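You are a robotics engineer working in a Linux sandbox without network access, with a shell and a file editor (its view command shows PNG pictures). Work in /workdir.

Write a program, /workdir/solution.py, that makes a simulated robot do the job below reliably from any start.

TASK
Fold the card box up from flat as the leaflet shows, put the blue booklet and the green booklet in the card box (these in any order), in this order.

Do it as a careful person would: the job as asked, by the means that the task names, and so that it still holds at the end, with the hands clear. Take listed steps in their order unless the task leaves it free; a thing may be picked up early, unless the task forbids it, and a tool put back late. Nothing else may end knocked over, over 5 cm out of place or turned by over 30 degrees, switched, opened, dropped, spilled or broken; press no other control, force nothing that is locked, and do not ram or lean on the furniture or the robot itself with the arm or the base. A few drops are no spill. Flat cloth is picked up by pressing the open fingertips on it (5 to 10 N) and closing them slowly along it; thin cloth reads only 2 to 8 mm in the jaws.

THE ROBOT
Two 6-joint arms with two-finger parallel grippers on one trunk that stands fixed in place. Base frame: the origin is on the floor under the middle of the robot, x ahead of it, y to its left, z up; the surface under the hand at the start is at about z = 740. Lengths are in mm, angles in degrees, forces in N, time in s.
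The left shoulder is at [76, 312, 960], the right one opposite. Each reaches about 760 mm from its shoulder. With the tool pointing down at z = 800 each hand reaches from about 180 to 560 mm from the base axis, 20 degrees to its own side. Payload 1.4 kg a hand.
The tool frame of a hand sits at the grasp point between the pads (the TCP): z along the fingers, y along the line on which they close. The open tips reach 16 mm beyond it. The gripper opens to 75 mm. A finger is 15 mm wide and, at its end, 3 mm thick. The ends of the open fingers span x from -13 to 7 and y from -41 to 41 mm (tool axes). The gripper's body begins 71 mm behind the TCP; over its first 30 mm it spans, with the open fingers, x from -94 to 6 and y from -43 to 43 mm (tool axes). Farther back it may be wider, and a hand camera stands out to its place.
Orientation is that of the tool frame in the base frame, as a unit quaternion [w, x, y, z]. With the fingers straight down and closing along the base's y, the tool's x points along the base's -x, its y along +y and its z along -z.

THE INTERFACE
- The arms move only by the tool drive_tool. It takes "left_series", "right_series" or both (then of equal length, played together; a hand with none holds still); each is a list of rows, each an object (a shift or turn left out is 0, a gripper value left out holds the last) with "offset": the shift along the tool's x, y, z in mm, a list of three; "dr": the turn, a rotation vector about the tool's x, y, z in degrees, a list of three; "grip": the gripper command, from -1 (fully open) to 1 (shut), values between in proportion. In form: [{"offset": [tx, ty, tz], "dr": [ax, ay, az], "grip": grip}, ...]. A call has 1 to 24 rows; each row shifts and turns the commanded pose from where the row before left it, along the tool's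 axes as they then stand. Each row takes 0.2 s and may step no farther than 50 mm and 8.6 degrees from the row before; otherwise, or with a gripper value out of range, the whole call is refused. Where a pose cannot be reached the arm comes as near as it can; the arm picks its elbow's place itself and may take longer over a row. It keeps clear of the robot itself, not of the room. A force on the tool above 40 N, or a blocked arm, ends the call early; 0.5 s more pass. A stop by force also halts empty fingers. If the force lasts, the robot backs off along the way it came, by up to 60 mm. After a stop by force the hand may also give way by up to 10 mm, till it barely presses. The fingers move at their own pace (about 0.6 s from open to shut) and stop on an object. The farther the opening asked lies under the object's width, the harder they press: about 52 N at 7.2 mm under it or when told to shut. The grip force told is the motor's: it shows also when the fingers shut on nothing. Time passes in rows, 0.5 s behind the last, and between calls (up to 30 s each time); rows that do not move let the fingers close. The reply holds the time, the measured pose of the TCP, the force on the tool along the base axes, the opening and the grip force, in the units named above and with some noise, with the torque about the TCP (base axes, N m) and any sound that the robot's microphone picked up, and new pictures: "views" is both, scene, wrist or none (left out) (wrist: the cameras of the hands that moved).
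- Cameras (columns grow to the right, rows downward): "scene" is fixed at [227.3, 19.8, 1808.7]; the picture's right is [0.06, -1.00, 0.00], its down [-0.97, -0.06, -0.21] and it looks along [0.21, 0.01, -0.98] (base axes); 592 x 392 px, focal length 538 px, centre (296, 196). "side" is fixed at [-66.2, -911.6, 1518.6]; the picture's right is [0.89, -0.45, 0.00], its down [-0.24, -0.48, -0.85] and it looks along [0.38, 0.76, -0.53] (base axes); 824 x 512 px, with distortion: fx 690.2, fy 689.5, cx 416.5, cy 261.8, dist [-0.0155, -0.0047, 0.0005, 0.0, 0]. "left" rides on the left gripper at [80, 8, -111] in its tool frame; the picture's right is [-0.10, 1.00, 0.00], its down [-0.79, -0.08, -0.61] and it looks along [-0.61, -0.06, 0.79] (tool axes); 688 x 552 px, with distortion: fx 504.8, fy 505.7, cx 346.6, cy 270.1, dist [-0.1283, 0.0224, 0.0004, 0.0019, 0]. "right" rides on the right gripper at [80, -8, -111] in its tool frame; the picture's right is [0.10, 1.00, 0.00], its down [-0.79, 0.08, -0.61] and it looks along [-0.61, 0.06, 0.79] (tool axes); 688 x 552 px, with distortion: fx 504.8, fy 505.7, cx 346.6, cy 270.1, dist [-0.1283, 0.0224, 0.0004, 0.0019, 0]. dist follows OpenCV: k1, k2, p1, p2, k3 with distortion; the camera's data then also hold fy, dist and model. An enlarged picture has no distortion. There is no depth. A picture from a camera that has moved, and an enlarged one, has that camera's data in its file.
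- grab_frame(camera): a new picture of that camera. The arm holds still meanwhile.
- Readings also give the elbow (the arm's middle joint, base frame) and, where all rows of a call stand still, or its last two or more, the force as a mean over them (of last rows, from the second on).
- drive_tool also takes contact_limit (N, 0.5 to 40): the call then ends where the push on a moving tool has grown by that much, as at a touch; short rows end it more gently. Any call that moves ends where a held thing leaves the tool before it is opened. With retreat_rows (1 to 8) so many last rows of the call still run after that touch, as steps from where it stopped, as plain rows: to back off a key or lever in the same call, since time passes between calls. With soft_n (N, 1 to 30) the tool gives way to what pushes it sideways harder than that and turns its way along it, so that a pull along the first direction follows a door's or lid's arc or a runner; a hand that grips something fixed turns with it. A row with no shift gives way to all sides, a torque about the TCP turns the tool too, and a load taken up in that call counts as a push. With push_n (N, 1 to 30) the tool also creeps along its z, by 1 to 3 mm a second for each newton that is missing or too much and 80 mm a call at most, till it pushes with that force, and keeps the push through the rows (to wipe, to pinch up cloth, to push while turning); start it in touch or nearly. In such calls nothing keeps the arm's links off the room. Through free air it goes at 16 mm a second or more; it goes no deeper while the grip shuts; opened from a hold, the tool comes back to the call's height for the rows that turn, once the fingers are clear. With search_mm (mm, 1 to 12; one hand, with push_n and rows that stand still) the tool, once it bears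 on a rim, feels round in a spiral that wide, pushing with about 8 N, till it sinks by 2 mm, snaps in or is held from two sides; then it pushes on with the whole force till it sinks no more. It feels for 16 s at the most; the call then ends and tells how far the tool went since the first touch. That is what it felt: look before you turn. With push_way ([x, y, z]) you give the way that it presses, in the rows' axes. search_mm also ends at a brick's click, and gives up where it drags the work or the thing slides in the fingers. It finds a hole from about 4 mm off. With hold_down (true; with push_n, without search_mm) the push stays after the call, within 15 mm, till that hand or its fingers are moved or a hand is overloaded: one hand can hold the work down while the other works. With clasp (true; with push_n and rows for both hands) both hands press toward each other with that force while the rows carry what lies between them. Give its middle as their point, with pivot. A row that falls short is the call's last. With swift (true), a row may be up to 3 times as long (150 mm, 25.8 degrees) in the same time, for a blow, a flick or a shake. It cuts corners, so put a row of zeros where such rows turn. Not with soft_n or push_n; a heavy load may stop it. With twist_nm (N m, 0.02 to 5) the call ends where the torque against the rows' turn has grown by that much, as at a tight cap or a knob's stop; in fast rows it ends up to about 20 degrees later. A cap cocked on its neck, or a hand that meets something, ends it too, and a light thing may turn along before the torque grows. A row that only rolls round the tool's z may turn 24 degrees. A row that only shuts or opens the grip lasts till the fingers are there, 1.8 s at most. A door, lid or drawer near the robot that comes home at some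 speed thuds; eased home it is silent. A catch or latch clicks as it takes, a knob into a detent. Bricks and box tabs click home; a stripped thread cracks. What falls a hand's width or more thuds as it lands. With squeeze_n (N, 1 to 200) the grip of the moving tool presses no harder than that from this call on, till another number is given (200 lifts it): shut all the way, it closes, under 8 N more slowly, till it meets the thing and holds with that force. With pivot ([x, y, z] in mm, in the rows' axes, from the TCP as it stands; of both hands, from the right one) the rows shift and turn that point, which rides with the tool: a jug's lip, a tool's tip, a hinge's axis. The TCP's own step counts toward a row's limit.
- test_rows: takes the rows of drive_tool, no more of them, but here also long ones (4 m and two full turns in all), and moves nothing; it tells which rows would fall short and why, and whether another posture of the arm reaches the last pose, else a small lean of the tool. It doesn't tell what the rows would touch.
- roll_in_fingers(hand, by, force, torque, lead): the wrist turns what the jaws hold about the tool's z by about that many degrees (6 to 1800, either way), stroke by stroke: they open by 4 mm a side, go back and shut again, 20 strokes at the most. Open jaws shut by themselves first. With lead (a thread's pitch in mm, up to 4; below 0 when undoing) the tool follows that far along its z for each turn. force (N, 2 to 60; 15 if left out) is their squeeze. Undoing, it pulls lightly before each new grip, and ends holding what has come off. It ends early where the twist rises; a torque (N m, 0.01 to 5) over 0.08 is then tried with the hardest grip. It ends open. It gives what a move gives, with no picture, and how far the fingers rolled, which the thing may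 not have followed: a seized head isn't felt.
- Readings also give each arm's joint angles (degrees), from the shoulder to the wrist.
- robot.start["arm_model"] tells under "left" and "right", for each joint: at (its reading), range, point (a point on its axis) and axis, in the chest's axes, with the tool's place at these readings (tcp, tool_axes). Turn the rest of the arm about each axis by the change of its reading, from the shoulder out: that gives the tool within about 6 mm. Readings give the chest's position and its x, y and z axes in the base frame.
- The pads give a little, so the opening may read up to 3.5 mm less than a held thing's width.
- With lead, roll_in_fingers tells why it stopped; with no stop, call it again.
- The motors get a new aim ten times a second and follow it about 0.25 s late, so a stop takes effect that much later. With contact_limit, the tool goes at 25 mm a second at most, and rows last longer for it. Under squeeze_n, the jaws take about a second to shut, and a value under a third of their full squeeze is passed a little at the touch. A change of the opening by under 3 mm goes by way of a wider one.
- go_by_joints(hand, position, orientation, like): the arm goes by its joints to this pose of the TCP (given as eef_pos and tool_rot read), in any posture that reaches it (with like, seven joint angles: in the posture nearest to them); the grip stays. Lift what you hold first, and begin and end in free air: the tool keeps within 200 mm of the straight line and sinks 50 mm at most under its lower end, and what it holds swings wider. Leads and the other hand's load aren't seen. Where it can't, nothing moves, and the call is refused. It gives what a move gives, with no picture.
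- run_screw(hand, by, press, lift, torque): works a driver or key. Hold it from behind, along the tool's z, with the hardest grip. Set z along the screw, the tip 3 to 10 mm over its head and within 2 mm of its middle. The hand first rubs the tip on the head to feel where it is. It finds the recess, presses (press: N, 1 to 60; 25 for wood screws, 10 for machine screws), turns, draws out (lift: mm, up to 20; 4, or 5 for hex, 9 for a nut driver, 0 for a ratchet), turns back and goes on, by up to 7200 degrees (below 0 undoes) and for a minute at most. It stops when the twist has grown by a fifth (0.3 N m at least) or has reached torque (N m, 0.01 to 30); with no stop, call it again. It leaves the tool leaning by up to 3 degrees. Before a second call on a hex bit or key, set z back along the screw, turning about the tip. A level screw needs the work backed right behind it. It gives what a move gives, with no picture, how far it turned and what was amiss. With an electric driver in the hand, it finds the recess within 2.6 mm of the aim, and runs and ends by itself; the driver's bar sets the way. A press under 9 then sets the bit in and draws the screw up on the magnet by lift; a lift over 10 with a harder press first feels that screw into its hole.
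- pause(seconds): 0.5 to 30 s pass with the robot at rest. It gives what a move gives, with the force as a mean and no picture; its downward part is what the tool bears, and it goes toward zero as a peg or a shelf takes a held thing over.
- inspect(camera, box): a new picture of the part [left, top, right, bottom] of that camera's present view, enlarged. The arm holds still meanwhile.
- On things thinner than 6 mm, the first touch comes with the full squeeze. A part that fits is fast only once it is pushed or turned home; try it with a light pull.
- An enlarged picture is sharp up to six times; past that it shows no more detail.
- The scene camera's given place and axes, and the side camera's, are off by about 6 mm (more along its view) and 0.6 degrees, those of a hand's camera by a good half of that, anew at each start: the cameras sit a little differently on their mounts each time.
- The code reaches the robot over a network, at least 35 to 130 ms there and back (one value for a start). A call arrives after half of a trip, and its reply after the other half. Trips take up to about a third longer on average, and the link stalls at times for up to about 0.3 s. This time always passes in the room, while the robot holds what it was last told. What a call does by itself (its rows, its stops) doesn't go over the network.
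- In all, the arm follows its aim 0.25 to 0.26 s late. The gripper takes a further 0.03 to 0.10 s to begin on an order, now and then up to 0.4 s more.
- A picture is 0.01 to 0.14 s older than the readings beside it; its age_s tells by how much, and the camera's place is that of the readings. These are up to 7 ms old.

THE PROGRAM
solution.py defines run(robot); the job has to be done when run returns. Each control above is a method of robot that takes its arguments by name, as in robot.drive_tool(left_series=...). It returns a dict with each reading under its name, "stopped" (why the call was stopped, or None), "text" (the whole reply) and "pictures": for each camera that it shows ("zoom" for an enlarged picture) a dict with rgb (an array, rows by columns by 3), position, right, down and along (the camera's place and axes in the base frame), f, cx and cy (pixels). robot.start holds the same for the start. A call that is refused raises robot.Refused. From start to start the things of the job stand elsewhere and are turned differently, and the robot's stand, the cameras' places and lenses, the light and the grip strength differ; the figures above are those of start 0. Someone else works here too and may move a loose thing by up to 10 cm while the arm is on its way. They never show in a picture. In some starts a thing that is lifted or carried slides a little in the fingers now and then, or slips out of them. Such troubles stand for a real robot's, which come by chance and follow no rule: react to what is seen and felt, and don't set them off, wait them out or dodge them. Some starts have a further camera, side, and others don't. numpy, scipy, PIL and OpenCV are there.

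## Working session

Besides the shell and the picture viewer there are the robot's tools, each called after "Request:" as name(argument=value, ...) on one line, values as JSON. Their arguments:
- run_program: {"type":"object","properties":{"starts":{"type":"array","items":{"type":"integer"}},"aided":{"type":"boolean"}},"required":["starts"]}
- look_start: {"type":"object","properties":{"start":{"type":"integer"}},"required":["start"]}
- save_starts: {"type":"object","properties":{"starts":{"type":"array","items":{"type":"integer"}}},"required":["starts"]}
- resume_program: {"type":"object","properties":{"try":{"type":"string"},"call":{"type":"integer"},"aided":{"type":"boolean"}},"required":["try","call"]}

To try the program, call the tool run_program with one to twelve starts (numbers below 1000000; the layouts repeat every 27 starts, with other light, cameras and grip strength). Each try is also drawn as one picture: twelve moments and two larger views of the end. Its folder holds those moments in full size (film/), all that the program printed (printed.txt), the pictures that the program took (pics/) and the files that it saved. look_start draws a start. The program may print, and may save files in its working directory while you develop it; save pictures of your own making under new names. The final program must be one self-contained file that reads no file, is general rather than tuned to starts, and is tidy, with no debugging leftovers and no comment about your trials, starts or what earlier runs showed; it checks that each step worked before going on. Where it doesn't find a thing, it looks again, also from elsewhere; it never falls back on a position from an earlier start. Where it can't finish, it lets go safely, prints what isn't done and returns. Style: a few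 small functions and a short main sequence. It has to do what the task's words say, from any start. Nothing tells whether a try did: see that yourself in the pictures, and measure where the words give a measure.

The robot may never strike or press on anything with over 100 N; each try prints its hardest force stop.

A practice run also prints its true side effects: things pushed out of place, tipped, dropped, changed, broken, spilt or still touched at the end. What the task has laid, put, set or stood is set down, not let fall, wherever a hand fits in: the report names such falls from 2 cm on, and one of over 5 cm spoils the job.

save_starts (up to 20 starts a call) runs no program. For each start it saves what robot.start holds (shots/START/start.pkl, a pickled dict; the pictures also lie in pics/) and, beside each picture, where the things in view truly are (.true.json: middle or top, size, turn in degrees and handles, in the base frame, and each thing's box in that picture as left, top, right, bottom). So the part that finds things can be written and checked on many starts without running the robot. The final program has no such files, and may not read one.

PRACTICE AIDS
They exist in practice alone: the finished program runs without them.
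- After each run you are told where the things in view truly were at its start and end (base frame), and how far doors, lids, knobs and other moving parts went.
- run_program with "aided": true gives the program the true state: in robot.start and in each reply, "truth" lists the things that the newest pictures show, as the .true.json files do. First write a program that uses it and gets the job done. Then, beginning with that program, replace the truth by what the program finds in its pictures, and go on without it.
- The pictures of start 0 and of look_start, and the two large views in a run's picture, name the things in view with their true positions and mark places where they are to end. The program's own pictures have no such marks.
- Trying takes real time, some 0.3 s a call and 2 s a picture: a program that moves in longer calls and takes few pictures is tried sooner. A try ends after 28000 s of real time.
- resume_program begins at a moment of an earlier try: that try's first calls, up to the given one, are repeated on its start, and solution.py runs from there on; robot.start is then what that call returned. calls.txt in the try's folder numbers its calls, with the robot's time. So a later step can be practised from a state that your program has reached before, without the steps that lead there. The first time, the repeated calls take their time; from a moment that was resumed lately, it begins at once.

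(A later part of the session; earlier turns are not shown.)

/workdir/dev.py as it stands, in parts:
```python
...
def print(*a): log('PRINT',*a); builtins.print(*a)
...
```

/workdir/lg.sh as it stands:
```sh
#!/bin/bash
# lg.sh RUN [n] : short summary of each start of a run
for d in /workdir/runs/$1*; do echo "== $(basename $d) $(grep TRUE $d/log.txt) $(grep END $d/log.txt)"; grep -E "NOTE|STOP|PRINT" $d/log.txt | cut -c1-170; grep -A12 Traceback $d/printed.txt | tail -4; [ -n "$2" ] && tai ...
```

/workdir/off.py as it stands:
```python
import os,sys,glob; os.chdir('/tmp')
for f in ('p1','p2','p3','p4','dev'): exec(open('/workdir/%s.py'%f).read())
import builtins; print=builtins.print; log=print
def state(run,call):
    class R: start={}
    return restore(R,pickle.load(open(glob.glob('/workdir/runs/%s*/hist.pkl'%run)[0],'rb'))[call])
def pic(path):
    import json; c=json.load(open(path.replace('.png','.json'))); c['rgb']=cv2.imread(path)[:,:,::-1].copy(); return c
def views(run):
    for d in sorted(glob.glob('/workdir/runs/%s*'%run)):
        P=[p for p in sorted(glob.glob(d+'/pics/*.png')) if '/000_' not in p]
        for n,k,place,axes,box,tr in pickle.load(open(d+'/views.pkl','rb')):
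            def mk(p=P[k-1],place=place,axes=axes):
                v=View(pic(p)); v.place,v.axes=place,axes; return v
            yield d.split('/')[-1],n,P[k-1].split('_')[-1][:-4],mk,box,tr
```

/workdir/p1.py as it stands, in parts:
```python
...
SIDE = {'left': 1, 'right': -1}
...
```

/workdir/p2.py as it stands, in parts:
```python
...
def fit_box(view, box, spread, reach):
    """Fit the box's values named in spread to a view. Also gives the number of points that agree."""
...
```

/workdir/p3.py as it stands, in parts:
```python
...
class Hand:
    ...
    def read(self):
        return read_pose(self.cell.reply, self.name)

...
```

```bash
cd /workdir; cat runs/062_start24/log.txt | cut -c1-130
```

```text
1 park:3 l [-156 479 188] e [-1 -1 0] op75.1  
2 park:3 r [-155 482 189] e [0 2 1] op74.9  
3 FIT n 479  [460.8 -39.1 1.3] 
3 FIT n 479  [460.8 -39.1 1.3] 
TRUE [466 -28 753]
4 calibrate:7 r [-63 150 110] e [-2 0 0] op74.9  box[0 0 0]
6 calibrate:7 r [-84 100 61] e [1 0 1] op74.9  box[0 0 0]
8 calibrate:7 r [-60 111 109] e [1 1 -1] op74.9  box[0 0 0]
10 calibrate:7 r [-80 63 89] e [1 3 -1] op74.9  box[0 0 0]
12 calibrate:7 r [-63 111 70] e [-3 1 0] op74.9  box[0 0 0]
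14 calibrate:11 r [-42 41 20] e [-2 1 2] op0.0  box[0 0 0]
15 calibrate:12 r [-48 45 4] e [-8 5 1] op0.0  box[0 0 0]
ARM [157, 179, 173, 196, 153] [0.3 -0.8 1.1 -1.9 0.3 -0.4 -6.8 -10.5 0 2.2 0.1 -10.1 -0.1 0.1 0] touch 1.1>0.8
16 calibrate:14 r [-40 198 126] e [0 -2 -4] op0.0  box[0 0 0]
17 park:3 r [-204 437 186] e [2 1 -2] op0.0  box[0 0 0]
18 calibrate:7 l [-62 149 110] e [-1 -1 0] op75.1  box[0 0 0]
20 calibrate:7 l [-86 100 61] e [0 0 1] op75.1  box[0 0 0]
22 calibrate:7 l [-62 111 108] e [-1 1 -2] op75.1  box[0 0 0]
24 calibrate:7 l [-81 62 89] e [0 2 -1] op75.1  box[0 0 0]
26 calibrate:7 l [-62 110 72] e [-1 0 2] op75.1  box[0 0 0]
28 calibrate:11 l [-38 40 22] e [2 0 4] op0.2  box[0 0 0]
29 calibrate:12 l [-45 46 2] e [-5 6 -1] op0.2  box[0 0 0]
ARM [140, 173, 149, 190, 107] [-0.4 -0.9 1.9 0.1 0.9 -0.6 0.4 -16.8 0 0.7 -3 4.6 -0.1 0 0] touch -0.6>-0.3
30 calibrate:14 l [-41 199 129] e [-1 -1 -1] op0.2  box[0 0 0]
31 park:3 l [-182 524 187] e [2 1 -1] op0.2  box[0 0 0]
32 look:2 l [-41 163 131] e [-1 -2 1] op0.2  box[0 0 0]
33 look:3 l op75.2  box[0 0 0]
34 FIT n 206  [462 -37.4 1.3] box[-1.2 -1.7 -0.1]
35 raise_fro:4 r [-108 199 131] e [2 -1 1] op0.0  box[-1.2 -1.7 -0.1]
36 raise_fro:5 l [92 5 16] e [-2 0 0] op0.0  box[-1.2 -1.7 -0.1]
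37 raise_fro:6 l [87 6 -1] e [-7 1 -4] op0.0  box[-2.2 -1.8 -0.1]
38 flick_fro:3 r [-122 32 12] e [1 0 0] op75.0  box[-2.2 -1.8 -0.1]
39 flick_fro:4 r [-126 35 0] e [-6 3 0] op75.0  box[-2.2 -1.8 -0.1]
40 flick_fro:6 r [-107 36 1] e [3 4 0] op75.0  box[-2.2 -1.8 -0.1]
41 flick_fro:7 r [-81 38 90] e [-4 6 -11] op75.0 fw4 bw29 box[6.8 -1.7 -0.1] t30
42 flick_fro:8 r [-128 33 98] e [0 1 -2] op75.0 bw4 box[-2.2 -1.8 -0.1] t5
43 FIT n 158 tilt 4.6/4.7 [459.7 -34.9 1.6] box[0.1 -4.3 -0.3] t5
44 raise_fro:19 r [-123 31 26] e [1 -1 2] op75.0  box[0.1 -4.3 -0.3] t5
45 raise_fro:20 r [-104 30 8] e [2 -2 4] op75.0  box[0.1 -4.3 -0.3] t5
46 raise_fro:21 r [-89 31 63] e [0 -1 0] op75.0 bw22 box[5.1 -4.3 -0.3] t23
47 raise_fro:23 r [-64 28 77] e [-10 -4 -3] op75.0 fw3 bw32 box[10.1 -4.2 -0.3] t33
48 raise_fro:31 r [-39 33 105] e [-9 1 -9] op2.1 fw14 bw41 box[17.1 -4.2 -0.3] t43
49 raise_fro:34 r [15 33 140] e [5 1 3] op2.1 fw5 bw68 box[40.1 -3.1 -0.3] t69
51 raise_fro:36 r [-32 31 114] e [4 -1 5] op2.1 bw48 box[21.1 -4.2 -0.3] t49
52 raise_fro:37 l [50 129 119] e [0 -1 -1] op0.0  box[22.1 -4.2 -0.3] t48
53 raise_fro:39 r [-123 30 25] e [10 -2 1] op2.1 fw94 bw37 box[-63.9 -2.6 0.7]
55 look:2 l [0 164 129] e [0 -1 -1] op0.0  box[10.8 -2.6 0.7]
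56 look:3 l op74.4  box[10.8 -2.6 0.7]
57 FIT n 112 front 96.0/94.5 back 40.2/36.9 [395.5 -34.3 2.7] box[0.3 -3.2 -0.4]
58 steady:2 r [-72 34 22] e [-1 2 1] op2.1 fw65 box[-0.7 -3.2 0.6]
59 wipe_back:19 l [110 49 21] e [-1 -1 4] op39.3  box[-0.7 -3.2 0.6]
60 wipe_back:21 l [67 50 37] e [1 0 3] op40.0 fw68 bw75 box[-0.7 -3.2 0.6] t3
61 wipe_back:27 l [64 50 37] e [3 0 2] op40.1 bw80 box[-0.7 -3.2 0.6] t2
62 wipe_back:27 l [62 50 35] e [4 0 2] op40.1 fw66 bw83 box[-0.7 -3.2 0.6] t2
63 wipe_back:27 l [59 50 33] e [3 0 0] op40.2 bw89 box[-0.7 -2.2 0.6]
64 wipe_back:27 l [53 51 31] e [0 1 -2] op40.2 fw65 bw101 box[-0.7 -2.2 0.6]
65 wipe_back:27 l [43 51 27] e [-3 1 -4] op40.2 bw122 box[-0.7 -2.2 0.6]
66 wipe_back:27 l [40 51 25] e [3 1 1] op40.0 bw129 box[-0.7 -2.2 0.6]
67 wipe_back:27 l [38 51 23] e [3 1 1] op39.9 bw134 box[-0.7 -2.2 0.6]
68 wipe_back:27 l [37 51 22] e [5 1 3] op40.0 rbe-1 bw136 lbe-1 box[-0.7 -2.2 0.6]
69 wipe_back:27 l [36 51 21] e [5 1 3] op40.0 rbe-3 lbe-3 box[0.3 -2.2 0.6]
70 wipe_back:27 l [36 51 20] e [5 1 3] op40.0 rbe-5 bw139 lbe-5 box[0.3 -2.2 0.6]
71 wipe_back:32 l [34 52 18] e [1 2 -1] op39.9 rbe-9 bw141 lbe-9 box[0.3 -2.2 0.6]
72 wipe_back:32 l [31 53 15] e [-1 3 -3] op39.5 rbe-15 bw144 lbe-15 box[0.3 -2.2 0.6]
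73 wipe_back:32 l [29 54 12] e [-1 4 -1] op39.4 rbe-23 bw147 lbe-23 box[0.3 -2.2 0.6]
76 wipe_back:34 l [50 150 116] e [0 0 -4] op39.2 rbe-45 bw90 box[0.3 -2.2 0.6]
77 look:2 l [0 164 129] e [0 -1 -1] op39.2  box[0.3 -2.2 0.6]
78 look:3 l op74.5  box[0.3 -2.2 0.6]
79 FIT n 146 front 66.5/64.7 back 91.5/90.6 left back ear -23.8/-23.8 right back ear -23.4/-45.8 [396.9 -32.7 3.3] box[-1.2 -3.8 0
80 steady:2 r [-59 31 24] e [3 -3 2] op2.1 fw87 box[2.8 -1.8 0]
81 look:2 l [-1 164 129] e [-1 -1 -1] op74.5  box[2.8 -1.8 0]
82 look:3 l op74.5  box[2.8 -1.8 0]
83 FIT n 167 back 91.3/90.6 left back ear -23.4/-23.8 [400.6 -30.3 3.5] box[-0.9 -4.2 -0.3]
84 fold_ear:13 l [99 109 23] e [-1 -3 3] op56.4  box[-0.9 -4.2 -0.3]
85 fold_ear:14 l [60 66 22] e [0 4 0] op56.4 bw86 lbe128 box[-0.9 -4.2 -0.3]
86 fold_ear:15 l op14.8 lbe158 box[-0.9 -4.2 -0.3]
88 fold_ear:17 l [49 65 75] e [-1 3 -5] op45.0 bw88 lbe87 box[-0.9 -4.2 -0.3]
89 fold_ear:13 l [-78 126 25] e [9 2 5] op55.7  box[-0.9 -4.2 -0.3]
90 fold_ear:14 l [-60 63 22] e [0 1 0] op55.7 lfe131 box[-0.9 -4.2 -0.3]
91 fold_ear:15 l op15.2 lfe157 box[0.1 -4.2 -0.3]
93 fold_ear:17 l [-51 65 78] e [-1 3 -2] op45.1 lfe87 box[0.1 -4.2 -0.3]
94 look:2 l [-1 165 130] e [-1 0 0] op45.1  box[0.1 -4.2 -0.3]
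95 look:3 l op74.9  box[0.1 -4.2 -0.3]
96 FIT n 165 back 89.6/88.9 [400.2 -30 3.3] box[0.6 -4.4 -0.1]
97 close_end:8 l [-25 169 119] e [0 -1 -1] op74.9  box[0.6 -4.4 -0.1]
98 sweep_fla:3 l [-25 217 38] e [0 1 2] op0.0  box[0.6 -4.4 -0.1]
99 sweep_fla:4 r [-69 35 74] e [-1 1 -3] op2.1 fw50 box[-4.4 -9.4 -0.1] t23
100 sweep_fla:5 l [-23 182 28] e [2 2 0] op0.0 low2 box[-3.4 -12.4 -1.1] t22
101 sweep_fla:6 r [-67 39 24] e [-3 6 2] op2.1 liw6 lwt7 fw84 low10 box[-1.4 -12.4 -1.1]
101 sweep_fla:6 l [-23 176 26] e [2 3 -3] op0.0  box[-1.4 -12.4 -1.1]
102 sweep_fla:8 l [-25 136 72] e [0 1 0] op0.0 lwt9 low45 box[-1.4 -12.4 -1.1]
103 sweep_fla:10 l [-25 133 73] e [0 -2 1] op50.5 lwt6 low51 box[-1.4 -12.4 -1.1]
104 sweep_fla:11 l [-26 93 84] e [-1 -3 1] op50.5 liw5 low78 box[-1.4 -12.4 -1.1]
105 steady:2 r [-63 41 24] e [-2 2 2] op2.1 lfe88 fw90 box[-1.4 -12.4 -1.1]
106 sweep_fla:13 l [-26 76 84] e [-1 -2 2] op50.6 low89 lbe89 box[-1.4 -12.4 -1.1]
107 sweep_fla:14 l [-26 63 75] e [-1 -2 4] op50.5 liw13 lwt21 box[-1.4 -12.4 -1.1]
108 steady:2 r [-63 40 25] e [-1 -1 3] op2.1  box[-1.4 -12.4 -1.1]
109 roll_flap:7 l [-26 89 38] e [-1 -7 5] op41.7 lwt34 box[-1.4 -12.4 -1.1]
110 roll_flap:7 l [-25 86 40] e [0 -10 7] op34.0 liw11 lwt37 box[-1.4 -12.4 -1.1]
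111 roll_flap:7 l [-24 86 37] e [1 -10 4] op27.3 liw9 lwt48 box[-1.4 -12.4 -1.1]
112 roll_flap:7 l [-24 90 28] e [1 -6 -2] op25.0 lwt95 low80 box[-1.4 -12.4 -1.1]
114 roll_flap:9 l [-24 90 30] e [1 -6 4] op38.7 liw13 lwt99 low89 box[-1.4 -12.4 -1.1]
115 roll_flap:11 l [-23 72 25] e [2 -11 -1] op25.7 liw57 box[-0.4 -12.4 -0.1]
116 roll_flap:12 l [-22 73 26] e [3 -14 0] op25.7  box[-0.4 -12.4 -0.1]
117 roll_flap:13 l op8.7 liw109 lwt71 box[-0.4 -12.4 -0.1]
118 roll_flap:16 l [-22 78 25] e [3 -12 -1] op9.4 liw104 lwt76 box[-0.4 -12.4 -0.1]
   NOTE 119 heard: click, click
119 roll_flap:16 l [-19 75 25] e [6 -15 0] op11.6 liw100 lwt80 box[2.6 -14.4 -1.1]
120 roll_flap:17 l op21.6 liw98 box[2.6 -14.4 -1.1]
121 roll_flap:18 l [-26 88 98] e [-1 0 -2] op21.6  box[2.6 -11.4 -0.1]
122 let_go:2 r [-61 38 25] e [2 -2 3] op2.1 fw87 box[2.6 -12.4 -0.1]
123 let_go:3 r op30.1 fw84 box[2.6 -12.4 -0.1]
124 let_go:4 r [-50 159 123] e [0 -1 3] op30.1  box[2.6 -12.4 -0.1]
125 look:2 l [1 164 128] e [1 -1 -2] op21.6 rbe-22 box[2.6 -12.4 -0.1]
126 look:3 l op75.1  box[2.6 -12.4 -0.1]
127 FIT n 170 front 85.4/84.0 back 89.4/88.9 [403 -38.3 3] box[-0.2 -4.1 0.2]
128 take_wall:2 l [-64 31 23] e [-1 -1 1] op40.3  box[-0.2 -4.1 0.2]
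129 take_wall:3 l op2.0  box[-0.2 -4.1 0.2]
130 steady:2 l [-62 31 22] e [0 1 0] op2.0 fw87 box[0.8 -4.1 -0.8]
131 look:2 r [-1 166 131] e [-1 1 1] op30.1  box[0.8 -4.1 -0.8]
132 look:3 r op75.2  box[0.8 -4.1 -0.8]
133 FIT n 143 back 89.8/88.9 right back ear -23.0/-22.8 [403.9 -43 2.9] box[-0.1 0.6 -0.6]
134 fold_ear:13 r [100 112 24] e [0 0 4] op56.0  box[-0.1 0.6 -0.6]
135 fold_ear:14 r [59 65 22] e [-1 3 0] op56.0 rbe130 box[-0.1 0.6 -0.6]
136 fold_ear:15 r op14.9 rbe161 box[-0.1 -0.4 -0.6]
138 fold_ear:17 r [46 62 74] e [-4 0 -6] op45.5 rbe89 box[-0.1 -0.4 -0.6]
139 fold_ear:13 r [-76 126 24] e [11 1 4] op56.2  box[-0.1 -0.4 -0.6]
140 fold_ear:14 r [-59 65 22] e [1 3 0] op56.6 rfe130 box[-0.1 0.6 -0.6]
141 fold_ear:15 r op15.3 rfe158 box[0.9 0.6 -0.6]
143 fold_ear:17 r [-50 64 78] e [0 2 -2] op44.6 rfe87 box[0.9 0.6 -0.6]
144 look:2 r [-2 165 131] e [-2 0 1] op44.6  box[0.9 0.6 -0.6]
145 look:3 r op74.5  box[0.9 0.6 -0.6]
146 FIT n 137 back 89.5/89.0 [405.2 -44.3 2.8] box[-0.5 1.9 -0.6]
147 close_end:8 r [-25 170 122] e [0 0 2] op74.5  box[-0.5 1.9 -0.6]
148 sweep_fla:3 r [-23 214 35] e [2 -2 -1] op0.1  box[-0.5 1.9 -0.6]
149 sweep_fla:4 l [-70 39 73] e [-2 2 -4] op2.0 fw83 box[-4.5 4.9 -0.6] t11
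150 sweep_fla:5 r [-25 180 24] e [0 0 -4] op0.1  box[-4.5 4.9 -0.6] t11
151 sweep_fla:6 l [-66 37 22] e [-2 0 -1] op2.0 riw7 rwt8 row16 box[-3.4 -0.1 -1.6]
151 sweep_fla:6 r [-23 174 27] e [2 1 -2] op0.1  box[-3.4 -0.1 -1.6]
152 sweep_fla:8 r [-24 136 71] e [1 1 -1] op0.1 row51 box[-3.4 -0.1 -1.6]
153 sweep_fla:10 r [-24 133 74] e [1 -2 2] op50.4 riw4 rwt5 row57 box[-3.4 -0.1 -1.6]
154 sweep_fla:11 r [-23 94 82] e [2 -2 -1] op50.4 row85 box[-3.4 -0.1 -1.6]
155 steady:2 l [-64 37 22] e [-2 0 -1] op2.0 fw89 box[-3.4 -0.1 -1.6]
156 sweep_fla:13 r [-23 80 81] e [2 2 -1] op50.4 riw9 rfe90 rwt11 row90 box[-3.4 -0.1 -1.6]
157 sweep_fla:14 r [-23 66 72] e [2 1 1] op50.8 riw13 rwt34 box[-3.4 -0.1 -1.6]
158 steady:2 l [-63 37 23] e [-2 0 0] op2.0  box[-3.4 -0.1 -1.6]
159 roll_flap:7 r [-22 92 35] e [3 -4 2] op41.4 rwt48 box[-3.4 -0.1 -1.6]
160 roll_flap:7 r [-22 90 37] e [3 -6 4] op34.2 riw11 rwt52 box[-3.4 0.9 -1.6]
161 roll_flap:7 r [-22 90 36] e [3 -6 3] op27.4 rwt60 box[-3.4 0.9 -1.6]
162 roll_flap:7 r [-22 94 29] e [3 -2 -1] op24.7 riw4 rwt99 box[-3.4 0.9 -1.6]
164 roll_flap:9 r [-26 92 27] e [-1 -4 1] op39.6 riw17 box[-3.4 0.9 -0.6]
165 roll_flap:11 r [-25 78 29] e [0 -5 3] op28.7 riw54 box[-2.5 1.9 -0.6]
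166 roll_flap:12 r [-25 79 25] e [0 -8 -1] op26.8 riw58 box[-2.4 0.9 -0.6]
167 roll_flap:13 r op8.5 riw109 rwt70 box[-2.5 1.9 -0.6]
168 roll_flap:16 r [-24 84 24] e [1 -6 -1] op9.4 riw106 rwt73 box[-1.5 1.9 -0.6]
   NOTE 169 heard: click, click
169 roll_flap:16 r [-21 82 24] e [4 -8 0] op11.6 riw100 rwt79 box[0.5 4.9 0.4]
170 roll_flap:17 r op21.7 riw99 box[0.5 4.9 0.4]
171 roll_flap:18 r [-28 89 98] e [-3 1 -2] op21.7  box[0.5 4.9 0.4]
172 let_go:2 l [-62 38 24] e [1 -1 1] op2.0  box[0.5 3.9 0.4] t2
173 let_go:3 l op30.2  box[-0.5 4.9 0.4]
174 let_go:4 l [-53 158 119] e [-3 0 -1] op30.2  box[-0.5 4.9 0.4]
175 park:3 r [-161 429 187] e [1 1 -1] op21.7  box[-0.5 4.9 0.4]
176 park:3 l [-114 531 187] e [1 1 -1] op30.2  box[-0.5 4.9 0.4]
177 COVER blue [491.1 251.5 774] err [1.3 1.6] 1 z 763.0 tilt 0
178 pick_book:2 l op74.7  box[-0.5 4.9 0.4]
179 pick_book:3 l [97 276 102] e [1 -1 2] op74.7  box[-0.5 4.9 0.4]
180 COVER blue [491.2 249.9 774] err [1.2 3.2] -1 z 763.0 tilt 0
181 pick_book:7 l [102 290 36] e [2 0 1] op74.7  box[-0.5 4.9 0.4]
182 pick_book:8 l [101 288 -1] e [0 -2 5] op74.7  box[-0.5 4.9 0.4]
183 pick_book:12 l [100 289 1] e [0 0 -2] op74.7  box[-0.5 4.9 0.4]
184 pick_book:13 l op55.8  box[-0.5 4.9 0.4]
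185 pick_book:15 l [97 289 70] e [-3 -1 -6] op55.8  box[-0.5 4.9 0.4]
186 lay_bookl:3 l [-2 37 75] e [-2 1 -1] op55.8  box[-0.5 4.9 0.4]
187 look:2 r [2 163 131] e [2 -2 1] op21.7  box[-0.5 4.9 0.4]
188 look:3 r op74.5  box[-0.5 4.9 0.4]
189 FIT n 72  [406.5 -41.1 2.8] box[-1.8 1.7 0.5]
190 lay_bookl:6 l [0 35 20] e [0 -1 0] op55.8  box[-1.8 1.7 0.5]
191 lay_bookl:7 l [0 35 6] e [0 -1 1] op55.8  box[-1.8 1.7 0.5]
192 lay_bookl:8 l op64.0  box[-1.8 1.7 0.5]
193 lay_bookl:9 l [-16 37 100] e [-1 1 0] op64.0  box[-1.8 1.7 0.5]
194 COVER blue [408.6 -8.7 774] err [-2 2.3] 0 z 766.0 tilt 0
195 park:3 r [-161 433 187] e [1 1 -1] op74.5  box[-1.8 1.7 0.5]
196 park:3 l [-114 530 187] e [2 3 -1] op64.0  box[-1.8 1.7 0.5]
197 park:3 r [-161 433 187] e [1 1 -1] op74.5  box[-1.8 1.7 0.5]
198 COVER green [434.9 -346.4 774] err [-0.6 -2.9] -5 z 763.0 tilt 0
199 pick_book:2 r op74.5  box[-1.8 1.7 0.5]
200 pick_book:3 r [-1 300 100] e [1 -3 0] op74.5  box[-1.8 1.7 0.5]
201 COVER green [431.3 -349.2 774] err [3 0] -1 z 763.0 tilt 0
202 pick_book:7 r [9 308 35] e [0 -1 0] op74.5  box[-1.8 1.7 0.5]
203 pick_book:8 r [11 309 0] e [1 0 6] op74.5  box[-1.8 1.7 0.5]
204 pick_book:12 r [8 309 1] e [-2 0 -3] op74.5  box[-1.8 1.7 0.5]
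205 pick_book:13 r op56.0  box[-1.8 1.7 0.5]
206 pick_book:15 r [7 309 70] e [-2 0 -6] op56.0  box[-1.8 1.7 0.5]
207 lay_bookl:3 r [3 38 76] e [3 2 0] op56.0  box[-1.8 1.7 0.5]
208 look:2 l [1 163 132] e [1 -2 2] op64.0  box[-1.8 1.7 0.5]
209 look:3 l op75.0  box[-1.8 1.7 0.5]
210 FIT n 55  [406.6 -36 2.8] box[-1.9 -3.4 0.5]
211 lay_bookl:6 r [1 37 21] e [1 1 1] op56.0  box[-1.9 -3.4 0.5]
212 lay_bookl:7 r [1 37 7] e [1 1 2] op56.0  box[-1.9 -3.4 0.5]
213 lay_bookl:8 r op64.0  box[-0.9 -4.4 -0.5]
214 lay_bookl:9 r [-13 37 99] e [2 1 -1] op64.0  box[-0.9 -4.4 -0.5]
215 COVER green [410.5 -74 774] err [0.4 -2.3] -1 z 766.0 tilt 0
216 park:3 l [-115 523 187] e [1 1 -1] op75.0  box[-0.9 -4.4 -0.5]
217 park:3 r [-162 439 187] e [1 3 -1] op64.0  box[-0.9 -4.4 -0.5]
END 217  [1 35 13] [5 -36 13]
```

```bash
cd /workdir; ./lg.sh 062; tail -n 22 runs/062_start6/log.txt | cut -c1-150; ls runs/062_start6; cat runs/062_start6/printed.txt | tail
```

```text
== 062_start1 TRUE [516 90 753] END 229  [2 35 13] [2 -37 13]
   NOTE 127 heard: click, click
   NOTE 182 heard: click, click
== 062_start24 TRUE [466 -28 753] END 217  [1 35 13] [5 -36 13]
   NOTE 119 heard: click, click
   NOTE 169 heard: click, click
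== 062_start25 TRUE [370 -12 753] END 224  [3 36 13] [2 -37 13]
   NOTE 119 heard: click, click
   NOTE 120 stopped in row 1 (left hand): the force on the tool passed its limit at 40 N (the readings are from after the stop); the commanded pose is now the mea
   STOP 120 stopped in row 1 (left hand): the force on the tool passed its limit a
   NOTE 162 stopped in row 3 (right hand): the held thing left the tool; the commanded pose is now the measured one
   STOP 162 stopped in row 3 (right hand): the held thing left the tool; the comma
   NOTE 175 heard: click, click
== 062_start6 TRUE [406 104 753] END 206  [3 31 13] [43 -320 10]
   NOTE 118 heard: click, click
   NOTE 168 heard: click, click
   NOTE 205 stopped in row 4 (right hand): the held thing left the tool; the commanded pose is now the measured one
   STOP 205 stopped in row 4 (right hand): the held thing left the tool; the comma
PRINT Not done: the booklet is not in the jaws
== 062_start7 TRUE [312 24 753] END 75 riw0 rwt0 row0 rfe0 rbe0 fw0 bw-1 low0 lfe0 lbe0 liw0 lwt0 [-12 345 -42] [-90 -330 -42]
PRINT Not done: the box is not where it was
188 FIT n 79  [401.8 101.8 1.6] box[-1.8 1.6 -0.3]
189 lay_bookl:6 l [0 36 22] e [0 0 2] op58.9  box[-1.8 1.6 -0.3]
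190 lay_bookl:7 l [1 36 13] e [1 0 8] op58.9  box[-1.8 1.6 -0.3]
191 lay_bookl:8 l op63.3  box[-1.8 1.6 -0.3]
192 lay_bookl:9 l [-14 37 99] e [1 1 -1] op63.3  box[-1.8 1.6 -0.3]
193 COVER blue [404 133.8 774] err [-1.2 0.6] 0 z 766.0 tilt 0
194 park:3 r [-153 579 187] e [1 2 -1] op74.5  box[-1.8 1.6 -0.3]
195 park:3 l [-125 383 187] e [1 1 -1] op63.3  box[-1.8 1.6 -0.3]
196 park:3 r [-152 579 187] e [1 1 -1] op74.5  box[-1.8 1.6 -0.3]
197 COVER green [446.6 -213.5 774] err [-0.7 -0.9] 0 z 763.0 tilt 0
198 pick_book:2 r op74.5  box[-1.8 1.6 -0.3]
199 pick_book:3 r [27 303 102] e [0 -2 2] op74.5  box[-1.8 1.6 -0.3]
200 COVER green [442.9 -211.8 774] err [3 -2.6] -1 z 763.0 tilt 0
201 pick_book:7 r [34 314 38] e [1 0 3] op74.5  box[-1.8 1.6 -0.3]
202 pick_book:8 r [33 314 -3] e [1 -1 3] op74.5  box[-1.8 1.6 -0.3]
203 pick_book:12 r [30 314 -2] e [-2 0 -3] op74.5  box[-1.8 1.6 -0.3]
204 pick_book:13 r op55.9  box[-1.8 1.6 -0.3]
   NOTE 205 stopped in row 4 (right hand): the held thing left the tool; the commanded pose is now the measured one
   STOP 205 stopped in row 4 (right hand): the held thing left the tool; the comma
206 pick_book:15 r [33 314 75] e [1 -1 -1] op0.1  box[-1.8 1.6 -0.3]
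PRINT Not done: the booklet is not in the jaws
END 206  [3 31 13] [43 -320 10]
calls.txt
film
film.png
hist.pkl
log.txt
pics
printed.txt
solution.py
views.pkl
Not done: the booklet is not in the jaws
```

View /workdir/start0/pics/000_side.png

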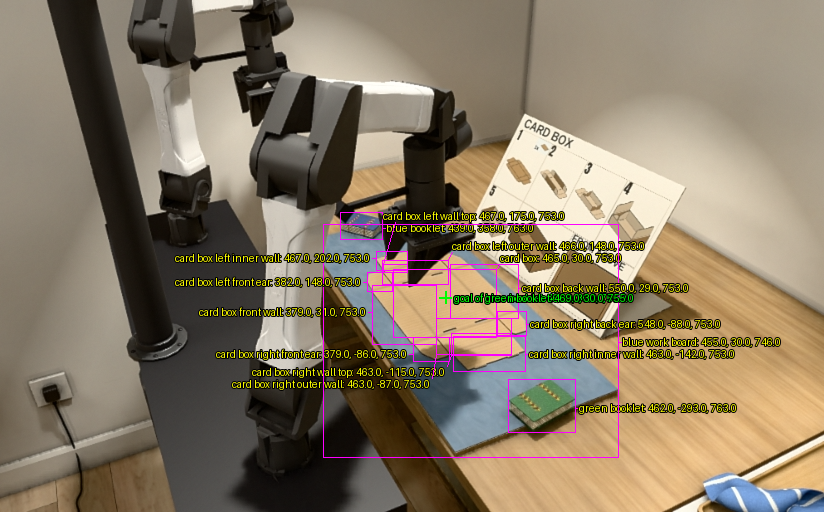

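```bash
cd /workdir; cat > t8.py <<'E'
exec(open('/workdir/off.py').read())
import time
rng=np.random.default_rng(0)
last=None
for run,n,cam,mk,box,tr in views('06[12]'):
    if isinstance(box,dict):
        last=box
        if cam=='scene' or 'tilt' in box or run.endswith('7'): continue
        v=mk(); out=[]; t=time.time()
        for k in range(3):
            a=rng.uniform(0,6.28); r=rng.uniform(30,100)
            p={**box,'x':box['x']+r*np.cos(a),'y':box['y']+r*np.sin(a),'yaw':box['yaw']+rng.uniform(-4,4)}
            b,m=fit_box(v,p,{'x':15,'y':15,'yaw':6},104)
            out.append('%d:%.0f'%(m,np.hypot(b['x']-box['x'],b['y']-box['y'])))
        if any(int(o.split(':')[1])>2 for o in out): print(run,n,cam,out,round(time.time()-t,1))
    elif cam=='scene':
        v=mk(); out=[]
        for k in range(2):
            a=rng.uniform(0,6.28); r=rng.uniform(0,100)
            p={**last,'x':last['x']+r*np.cos(a),'y':last['y']+r*np.sin(a),'front':88,'back':89}
            for e in SIDE: p.update({f'{e} outer':90,f'{e} top':80,f'{e} inner':100})
            for reach in (140,20): p,m=fit_box(v,p,{'x':100,'y':100,'yaw':5,'z':8},reach)
            out.append((m,np.array([p['x']-last['x'],p['y']-last['y'],p['yaw']-last['yaw'],p['z']])))
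        print('SCENE',run,n,*out)
E
time python3 t8.py; for r in 062_start25 062_start1 062_start6 061_start13; do grep -A4 "sweep_fla:3" runs/$r/log.txt | grep -v "^--" | cut -c1-110 | grep -E "sweep_fla:[346] " ; done | head -40
```

```text
98 sweep_fla:3 l [-25 217 38] e [0 1 2] op0.0  box[-0.2 -1.6 0]
99 sweep_fla:4 r [-69 32 75] e [-1 1 -3] op2.2 fw49 box[-7.2 -3.7 1] t23
101 sweep_fla:6 r [-68 40 25] e [-5 8 2] op2.2 low9 fw83 lwt9 liw8 box[-3.2 -10.7 0]
101 sweep_fla:6 l [-22 178 25] e [3 5 -4] op0.0  box[-3.2 -10.7 0]
148 sweep_fla:3 r [-25 216 37] e [0 0 1] op0.0  box[-1.6 1.9 0.5]
149 sweep_fla:4 l [-70 39 73] e [-2 4 -5] op1.8 fw83 box[-6.6 5.9 0.5] t11
151 sweep_fla:6 l [-67 35 23] e [-3 -1 1] op1.8 riw7 rwt8 row16 box[-4.5 -2.1 -0.5]
151 sweep_fla:6 r [-24 174 29] e [1 1 0] op0.0  box[-4.5 -2.1 -0.5]
106 sweep_fla:3 l [-26 215 36] e [-1 -1 0] op0.2  box[-1.3 -1.6 -0.1]
107 sweep_fla:4 r [-69 30 74] e [-1 0 -4] op1.9 fw49 box[-7.3 -2.7 -0.1] t23
109 sweep_fla:6 r [-65 32 23] e [-1 3 1] op1.9 liw7 lwt8 low12 fw83 box[-0.3 -4.6 -0.1]
109 sweep_fla:6 l [-21 178 27] e [4 5 -2] op0.2  box[-0.3 -4.6 -0.1]
156 sweep_fla:3 r [-23 216 38] e [2 0 2] op0.2  box[0.5 1 -0.3]
157 sweep_fla:4 l [-69 40 75] e [-1 2 -2] op2.0 fw83 box[-2.5 6 -0.3] t11
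159 sweep_fla:6 l [-66 38 22] e [-2 0 0] op2.0 rwt8 riw7 row18 box[-1.5 0 -0.3]
159 sweep_fla:6 r [-24 173 30] e [1 0 1] op0.2  box[-1.5 0 -0.3]
97 sweep_fla:3 l [-24 216 38] e [1 0 2] op0.0  box[-0.4 -3.8 -0.2]
98 sweep_fla:4 r [-70 26 73] e [-2 0 -4] op1.8 fw50 box[-8.4 -5.8 -0.2] t21
100 sweep_fla:6 r [-66 32 25] e [-2 7 3] op2.1 low9 lwt7 liw6 fw83 box[-2.3 -11.8 -0.2]
100 sweep_fla:6 l [-22 178 27] e [3 5 -2] op0.0  box[-2.3 -11.8 -0.2]
147 sweep_fla:3 r [-24 216 38] e [1 0 2] op0.2  box[-0.8 2.5 0.3]
148 sweep_fla:4 l [-69 40 76] e [-1 2 -2] op1.9 fw84 box[-3.8 5.5 0.3] t11
150 sweep_fla:6 l [-66 40 22] e [-2 2 0] op1.9 row18 rwt8 riw7 box[-2.8 2.5 -0.7]
150 sweep_fla:6 r [-25 174 31] e [0 1 2] op0.2  box[-2.8 2.5 -0.7]
98 sweep_fla:3 l [-25 216 38] e [0 0 2] op0.0  box[-1.2 -1.9 0]
99 sweep_fla:4 r [-69 30 75] e [-1 1 -3] op2.3 fw50 box[-6.1 -4.9 0] t22
101 sweep_fla:6 r [-64 32 26] e [-1 3 4] op2.3 lwt8 low11 liw7 fw83 box[0.9 -5.9 0]
101 sweep_fla:6 l [-22 178 28] e [3 5 -1] op0.0  box[0.9 -5.9 0]
148 sweep_fla:3 r [-25 216 38] e [0 0 2] op0.0  box[-2.4 2.4 -0.1]
149 sweep_fla:4 l [-69 39 76] e [-1 2 -2] op2.1 fw84 box[-1.4 6.4 0.9] t11
151 sweep_fla:6 l [-66 38 22] e [-2 0 0] op2.1 row18 rwt8 riw7 box[-0.4 1.4 -0.1]
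151 sweep_fla:6 r [-23 174 30] e [2 1 1] op0.0  box[-0.4 1.4 -0.1]Traceback (most recent call last):
  File "/workdir/t8.py", line 5, in <module>
    for run,n,cam,mk,box,tr in views('06[12]'):
                               ~~~~~^^^^^^^^^^
  File "<string>", line 12, in views
FileNotFoundError: [Errno 2] No such file or directory: '/workdir/runs/061_start1/views.pkl'

real	0m1.058s
user	0m0.660s
sys	0m0.186s
```

```bash
cd /workdir; sed -i "s/06\[12\]/062/" t8.py; time python3 t8.py
```

```text
0 FIT n 230  [513.3 93.7 0.3] 
0 FIT n 232  [513.3 93.7 0.3] 
0 FIT n 231  [513.3 93.7 0.3] 
0 FIT n 248  [490.8 92.1 -0.5] 
0 FIT n 248  [490.8 92.1 -0.5] 
0 FIT n 248  [490.8 92.1 -0.5] 
0 FIT n 120  [435.6 94.7 0.9] 
0 FIT n 119  [435.6 94.7 0.9] 
0 FIT n 121  [435.6 94.7 0.9] 
0 FIT n 149  [435.5 96.3 1.1] 
0 FIT n 147  [435.5 96.3 1.1] 
0 FIT n 149  [435.5 96.3 1.1] 
0 FIT n 144  [436.6 98 1.7] 
0 FIT n 145  [436.6 98 1.7] 
0 FIT n 145  [436.6 98 1.7] 
0 FIT n 166  [436.7 94.7 1.3] 
0 FIT n 166  [436.7 94.7 1.3] 
0 FIT n 166  [436.7 94.7 1.3] 
0 FIT n 157  [438.5 90.1 0.8] 
0 FIT n 157  [438.5 90.1 0.8] 
0 FIT n 157  [438.5 90.1 0.8] 
0 FIT n 139  [440.4 87.4 0.5] 
0 FIT n 136  [440.4 87.4 0.5] 
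0 FIT n 137  [440.4 87.4 0.5] 
0 FIT n 145  [440.8 87.9 0.5] 
0 FIT n 146  [440.8 87.8 0.5] 
0 FIT n 145  [440.8 88 0.5] 
0 FIT n 391  [440.8 94.7 0.6] 
0 FIT n 382  [440.8 94.7 0.6] 
0 FIT n 399  [440.7 94.7 0.6] 
0 FIT n 400  [440.7 94.6 0.6] 
SCENE 062_start1 189 (382, array([0, 6.6, 0.1, 4])) (400, array([-0.2, 6.6, 0.1, 4.4]))
0 FIT n 97  [443.9 93.9 0.6] 
0 FIT n 96  [443.9 93.9 0.6] 
0 FIT n 98  [443.9 93.9 0.6] 
0 FIT n 351  [441 94.9 0.8] 
0 FIT n 396  [440.7 94.6 0.7] 
0 FIT n 349  [441 94.9 0.8] 
0 FIT n 397  [440.7 94.6 0.7] 
SCENE 062_start1 210 (396, array([-3.2, 0.7, 0.1, 4.5])) (397, array([-3.2, 0.7, 0.1, 4.3]))
0 FIT n 60  [445.1 -17.5 1.1] 
0 FIT n 67  [443.3 97.6 0.8] 
0 FIT n 68  [443.3 97.6 0.8] 
062_start1 222 left ['60:115', '67:0', '68:0'] 0.5
0 FIT n 206  [462 -37.4 1.3] 
0 FIT n 206  [462 -37.4 1.3] 
0 FIT n 206  [462 -37.4 1.3] 
0 FIT n 111  [395.5 -34.3 2.7] 
0 FIT n 111  [395.5 -34.3 2.7] 
0 FIT n 112  [395.5 -34.3 2.7] 
0 FIT n 147  [397 -32.6 3.3] 
0 FIT n 146  [397 -32.6 3.3] 
0 FIT n 146  [397 -32.6 3.3] 
0 FIT n 160  [400.6 -30.2 3.5] 
0 FIT n 161  [400.6 -30.2 3.5] 
0 FIT n 157  [400.6 -30.2 3.5] 
0 FIT n 165  [400.2 -30.1 3.3] 
0 FIT n 166  [400.2 -30.1 3.3] 
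0 FIT n 166  [400.2 -30.1 3.3] 
0 FIT n 170  [403 -38.3 3] 
0 FIT n 170  [403 -38.3 3] 
0 FIT n 171  [403 -38.4 3] 
0 FIT n 144  [403.9 -43.1 2.9] 
0 FIT n 144  [403.9 -43 2.9] 
0 FIT n 141  [403.9 -43.1 2.9] 
0 FIT n 137  [405.2 -44.3 2.8] 
0 FIT n 137  [405.2 -44.3 2.8] 
0 FIT n 137  [405.2 -44.3 2.8] 
0 FIT n 437  [405.7 -39.1 3.1] 
0 FIT n 439  [405.7 -39 3.1] 
0 FIT n 429  [405.7 -39.1 3.1] 
0 FIT n 442  [405.7 -39 3.1] 
SCENE 062_start24 177 (439, array([0.4, 5.3, 0.3, 5.8])) (442, array([0.4, 5.3, 0.3, 5.8]))
0 FIT n 69  [406.6 -41.3 2.8] 
0 FIT n 61  [237.8 116.4 0.8] 
0 FIT n 69  [406.6 -41.3 2.8] 
062_start24 189 right ['69:0', '61:231', '69:0'] 0.5
0 FIT n 420  [405.7 -38.9 3.1] 
0 FIT n 442  [405.8 -38.8 3] 
0 FIT n 418  [405.7 -39 3] 
0 FIT n 426  [405.7 -38.8 2.9] 
SCENE 062_start24 198 (442, array([-0.8, 2.3, 0.2, 6.7])) (426, array([-0.8, 2.3, 0.1, 7]))
0 FIT n 38  [409.7 -97.1 2.9] 
0 FIT n 67  [412.1 -151.2 2.9] 
0 FIT n 67  [412.1 -151.2 3] 
062_start24 210 left ['38:61', '67:115', '67:115'] 0.5
0 FIT n 171  [376.3 -3 0.2] 
0 FIT n 171  [376.3 -3 0.2] 
0 FIT n 171  [376.3 -3 0.2] 
0 FIT n 97  [392.4 2.9 1.5] 
0 FIT n 86  [392.2 3 1.4] 
0 FIT n 45  [390.7 75.1 1] 
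062_start25 57 left ['97:0', '86:0', '45:72'] 0.7
0 FIT n 172  [394.7 6.8 2.1] 
0 FIT n 172  [394.7 6.8 2.1] 
0 FIT n 172  [394.7 6.8 2.1] 
0 FIT n 154  [400.7 13.3 2.6] 
0 FIT n 156  [400.7 13.3 2.6] 
0 FIT n 150  [400.7 13.2 2.6] 
0 FIT n 140  [400.6 9.8 2.4] 
0 FIT n 136  [400.6 9.8 2.4] 
0 FIT n 136  [400.6 9.8 2.4] 
0 FIT n 165  [406 9.1 2.2] 
0 FIT n 165  [406 9.1 2.2] 
0 FIT n 167  [406 9 2.1] 
0 FIT n 150  [406.7 6.8 1.9] 
0 FIT n 150  [406.7 6.8 1.9] 
0 FIT n 151  [406.7 6.8 1.9] 
0 FIT n 143  [409 4.2 1.9] 
0 FIT n 139  [409 4.2 1.9] 
0 FIT n 140  [409 4.3 1.9] 
0 FIT n 383  [412.2 -2.9 1.1] 
0 FIT n 358  [413.1 -2.6 1.3] 
0 FIT n 382  [412.2 -2.9 1.2] 
0 FIT n 364  [413.1 -2.7 1.3] 
SCENE 062_start25 182 (358, array([4.1, -6.9, -0.6, 24.1])) (364, array([4.1, -7, -0.6, 24.1]))
0 FIT n 93  [412.1 -1.5 1.2] 
0 FIT n 100  [412.1 -1.5 1.2] 
0 FIT n 97  [412.1 -1.5 1.2] 
0 FIT n 364  [412.2 -2.7 1.3] 
0 FIT n 367  [413.1 -2.7 1.2] 
0 FIT n 370  [412.3 -2.7 1.2] 
0 FIT n 375  [413.3 -2.7 1.2] 
SCENE 062_start25 203 (367, array([1.1, -1.2, 0, 24.4])) (375, array([1.2, -1.2, 0.1, 24.9]))
0 FIT n 76  [411.6 0.7 1] 
0 FIT n 76  [411.6 0.6 1] 
0 FIT n 39  [404 -109.9 1.5] 
062_start25 217 left ['76:0', '76:0', '39:111'] 0.5
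0 FIT n 181  [416.8 104.7 0.4] 
0 FIT n 184  [416.8 104.7 0.4] 
0 FIT n 182  [416.8 104.7 0.4] 
0 FIT n 124  [391.7 103.4 1.2] 
0 FIT n 125  [391.7 103.4 1.2] 
0 FIT n 126  [391.7 103.4 1.2] 
0 FIT n 187  [392.5 105.6 1.4] 
0 FIT n 188  [392.6 105.5 1.4] 
0 FIT n 187  [392.5 105.5 1.4] 
0 FIT n 149  [395.5 109.1 1.8] 
0 FIT n 158  [395.5 108.8 1.8] 
0 FIT n 148  [395.5 109.1 1.8] 
0 FIT n 152  [396.3 109 1.5] 
0 FIT n 152  [396.3 109.1 1.5] 
0 FIT n 152  [396.3 109 1.5] 
0 FIT n 172  [398.3 101.4 1.1] 
0 FIT n 171  [398.3 101.4 1.2] 
0 FIT n 173  [398.3 101.4 1.1] 
0 FIT n 155  [399.1 96.9 1.3] 
0 FIT n 155  [399.1 96.9 1.3] 
0 FIT n 155  [399.1 96.9 1.3] 
0 FIT n 144  [399.8 95.8 1] 
0 FIT n 145  [399.8 95.8 1] 
0 FIT n 142  [399.8 95.9 1] 
0 FIT n 411  [400.7 101.9 1.6] 
0 FIT n 406  [401 101.8 1.6] 
0 FIT n 411  [400.7 101.8 1.6] 
0 FIT n 402  [401 101.8 1.6] 
SCENE 062_start6 176 (406, array([1.2, 5.9, 0.6, 15.2])) (402, array([1.2, 6, 0.6, 15]))
0 FIT n 79  [401.7 101.8 1.6] 
0 FIT n 79  [401.8 101.8 1.6] 
0 FIT n 79  [401.7 101.8 1.6] 
0 FIT n 402  [400.8 102 1.5] 
0 FIT n 424  [401.2 101.8 1.5] 
0 FIT n 395  [400.8 102 1.5] 
0 FIT n 425  [401.2 101.9 1.6] 
SCENE 062_start6 197 (424, array([-0.6, 0.1, -0.1, 14.9])) (425, array([-0.5, 0.1, -0.1, 15.1]))
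real	0m37.747s
user	0m35.183s
sys	0m2.438s
```

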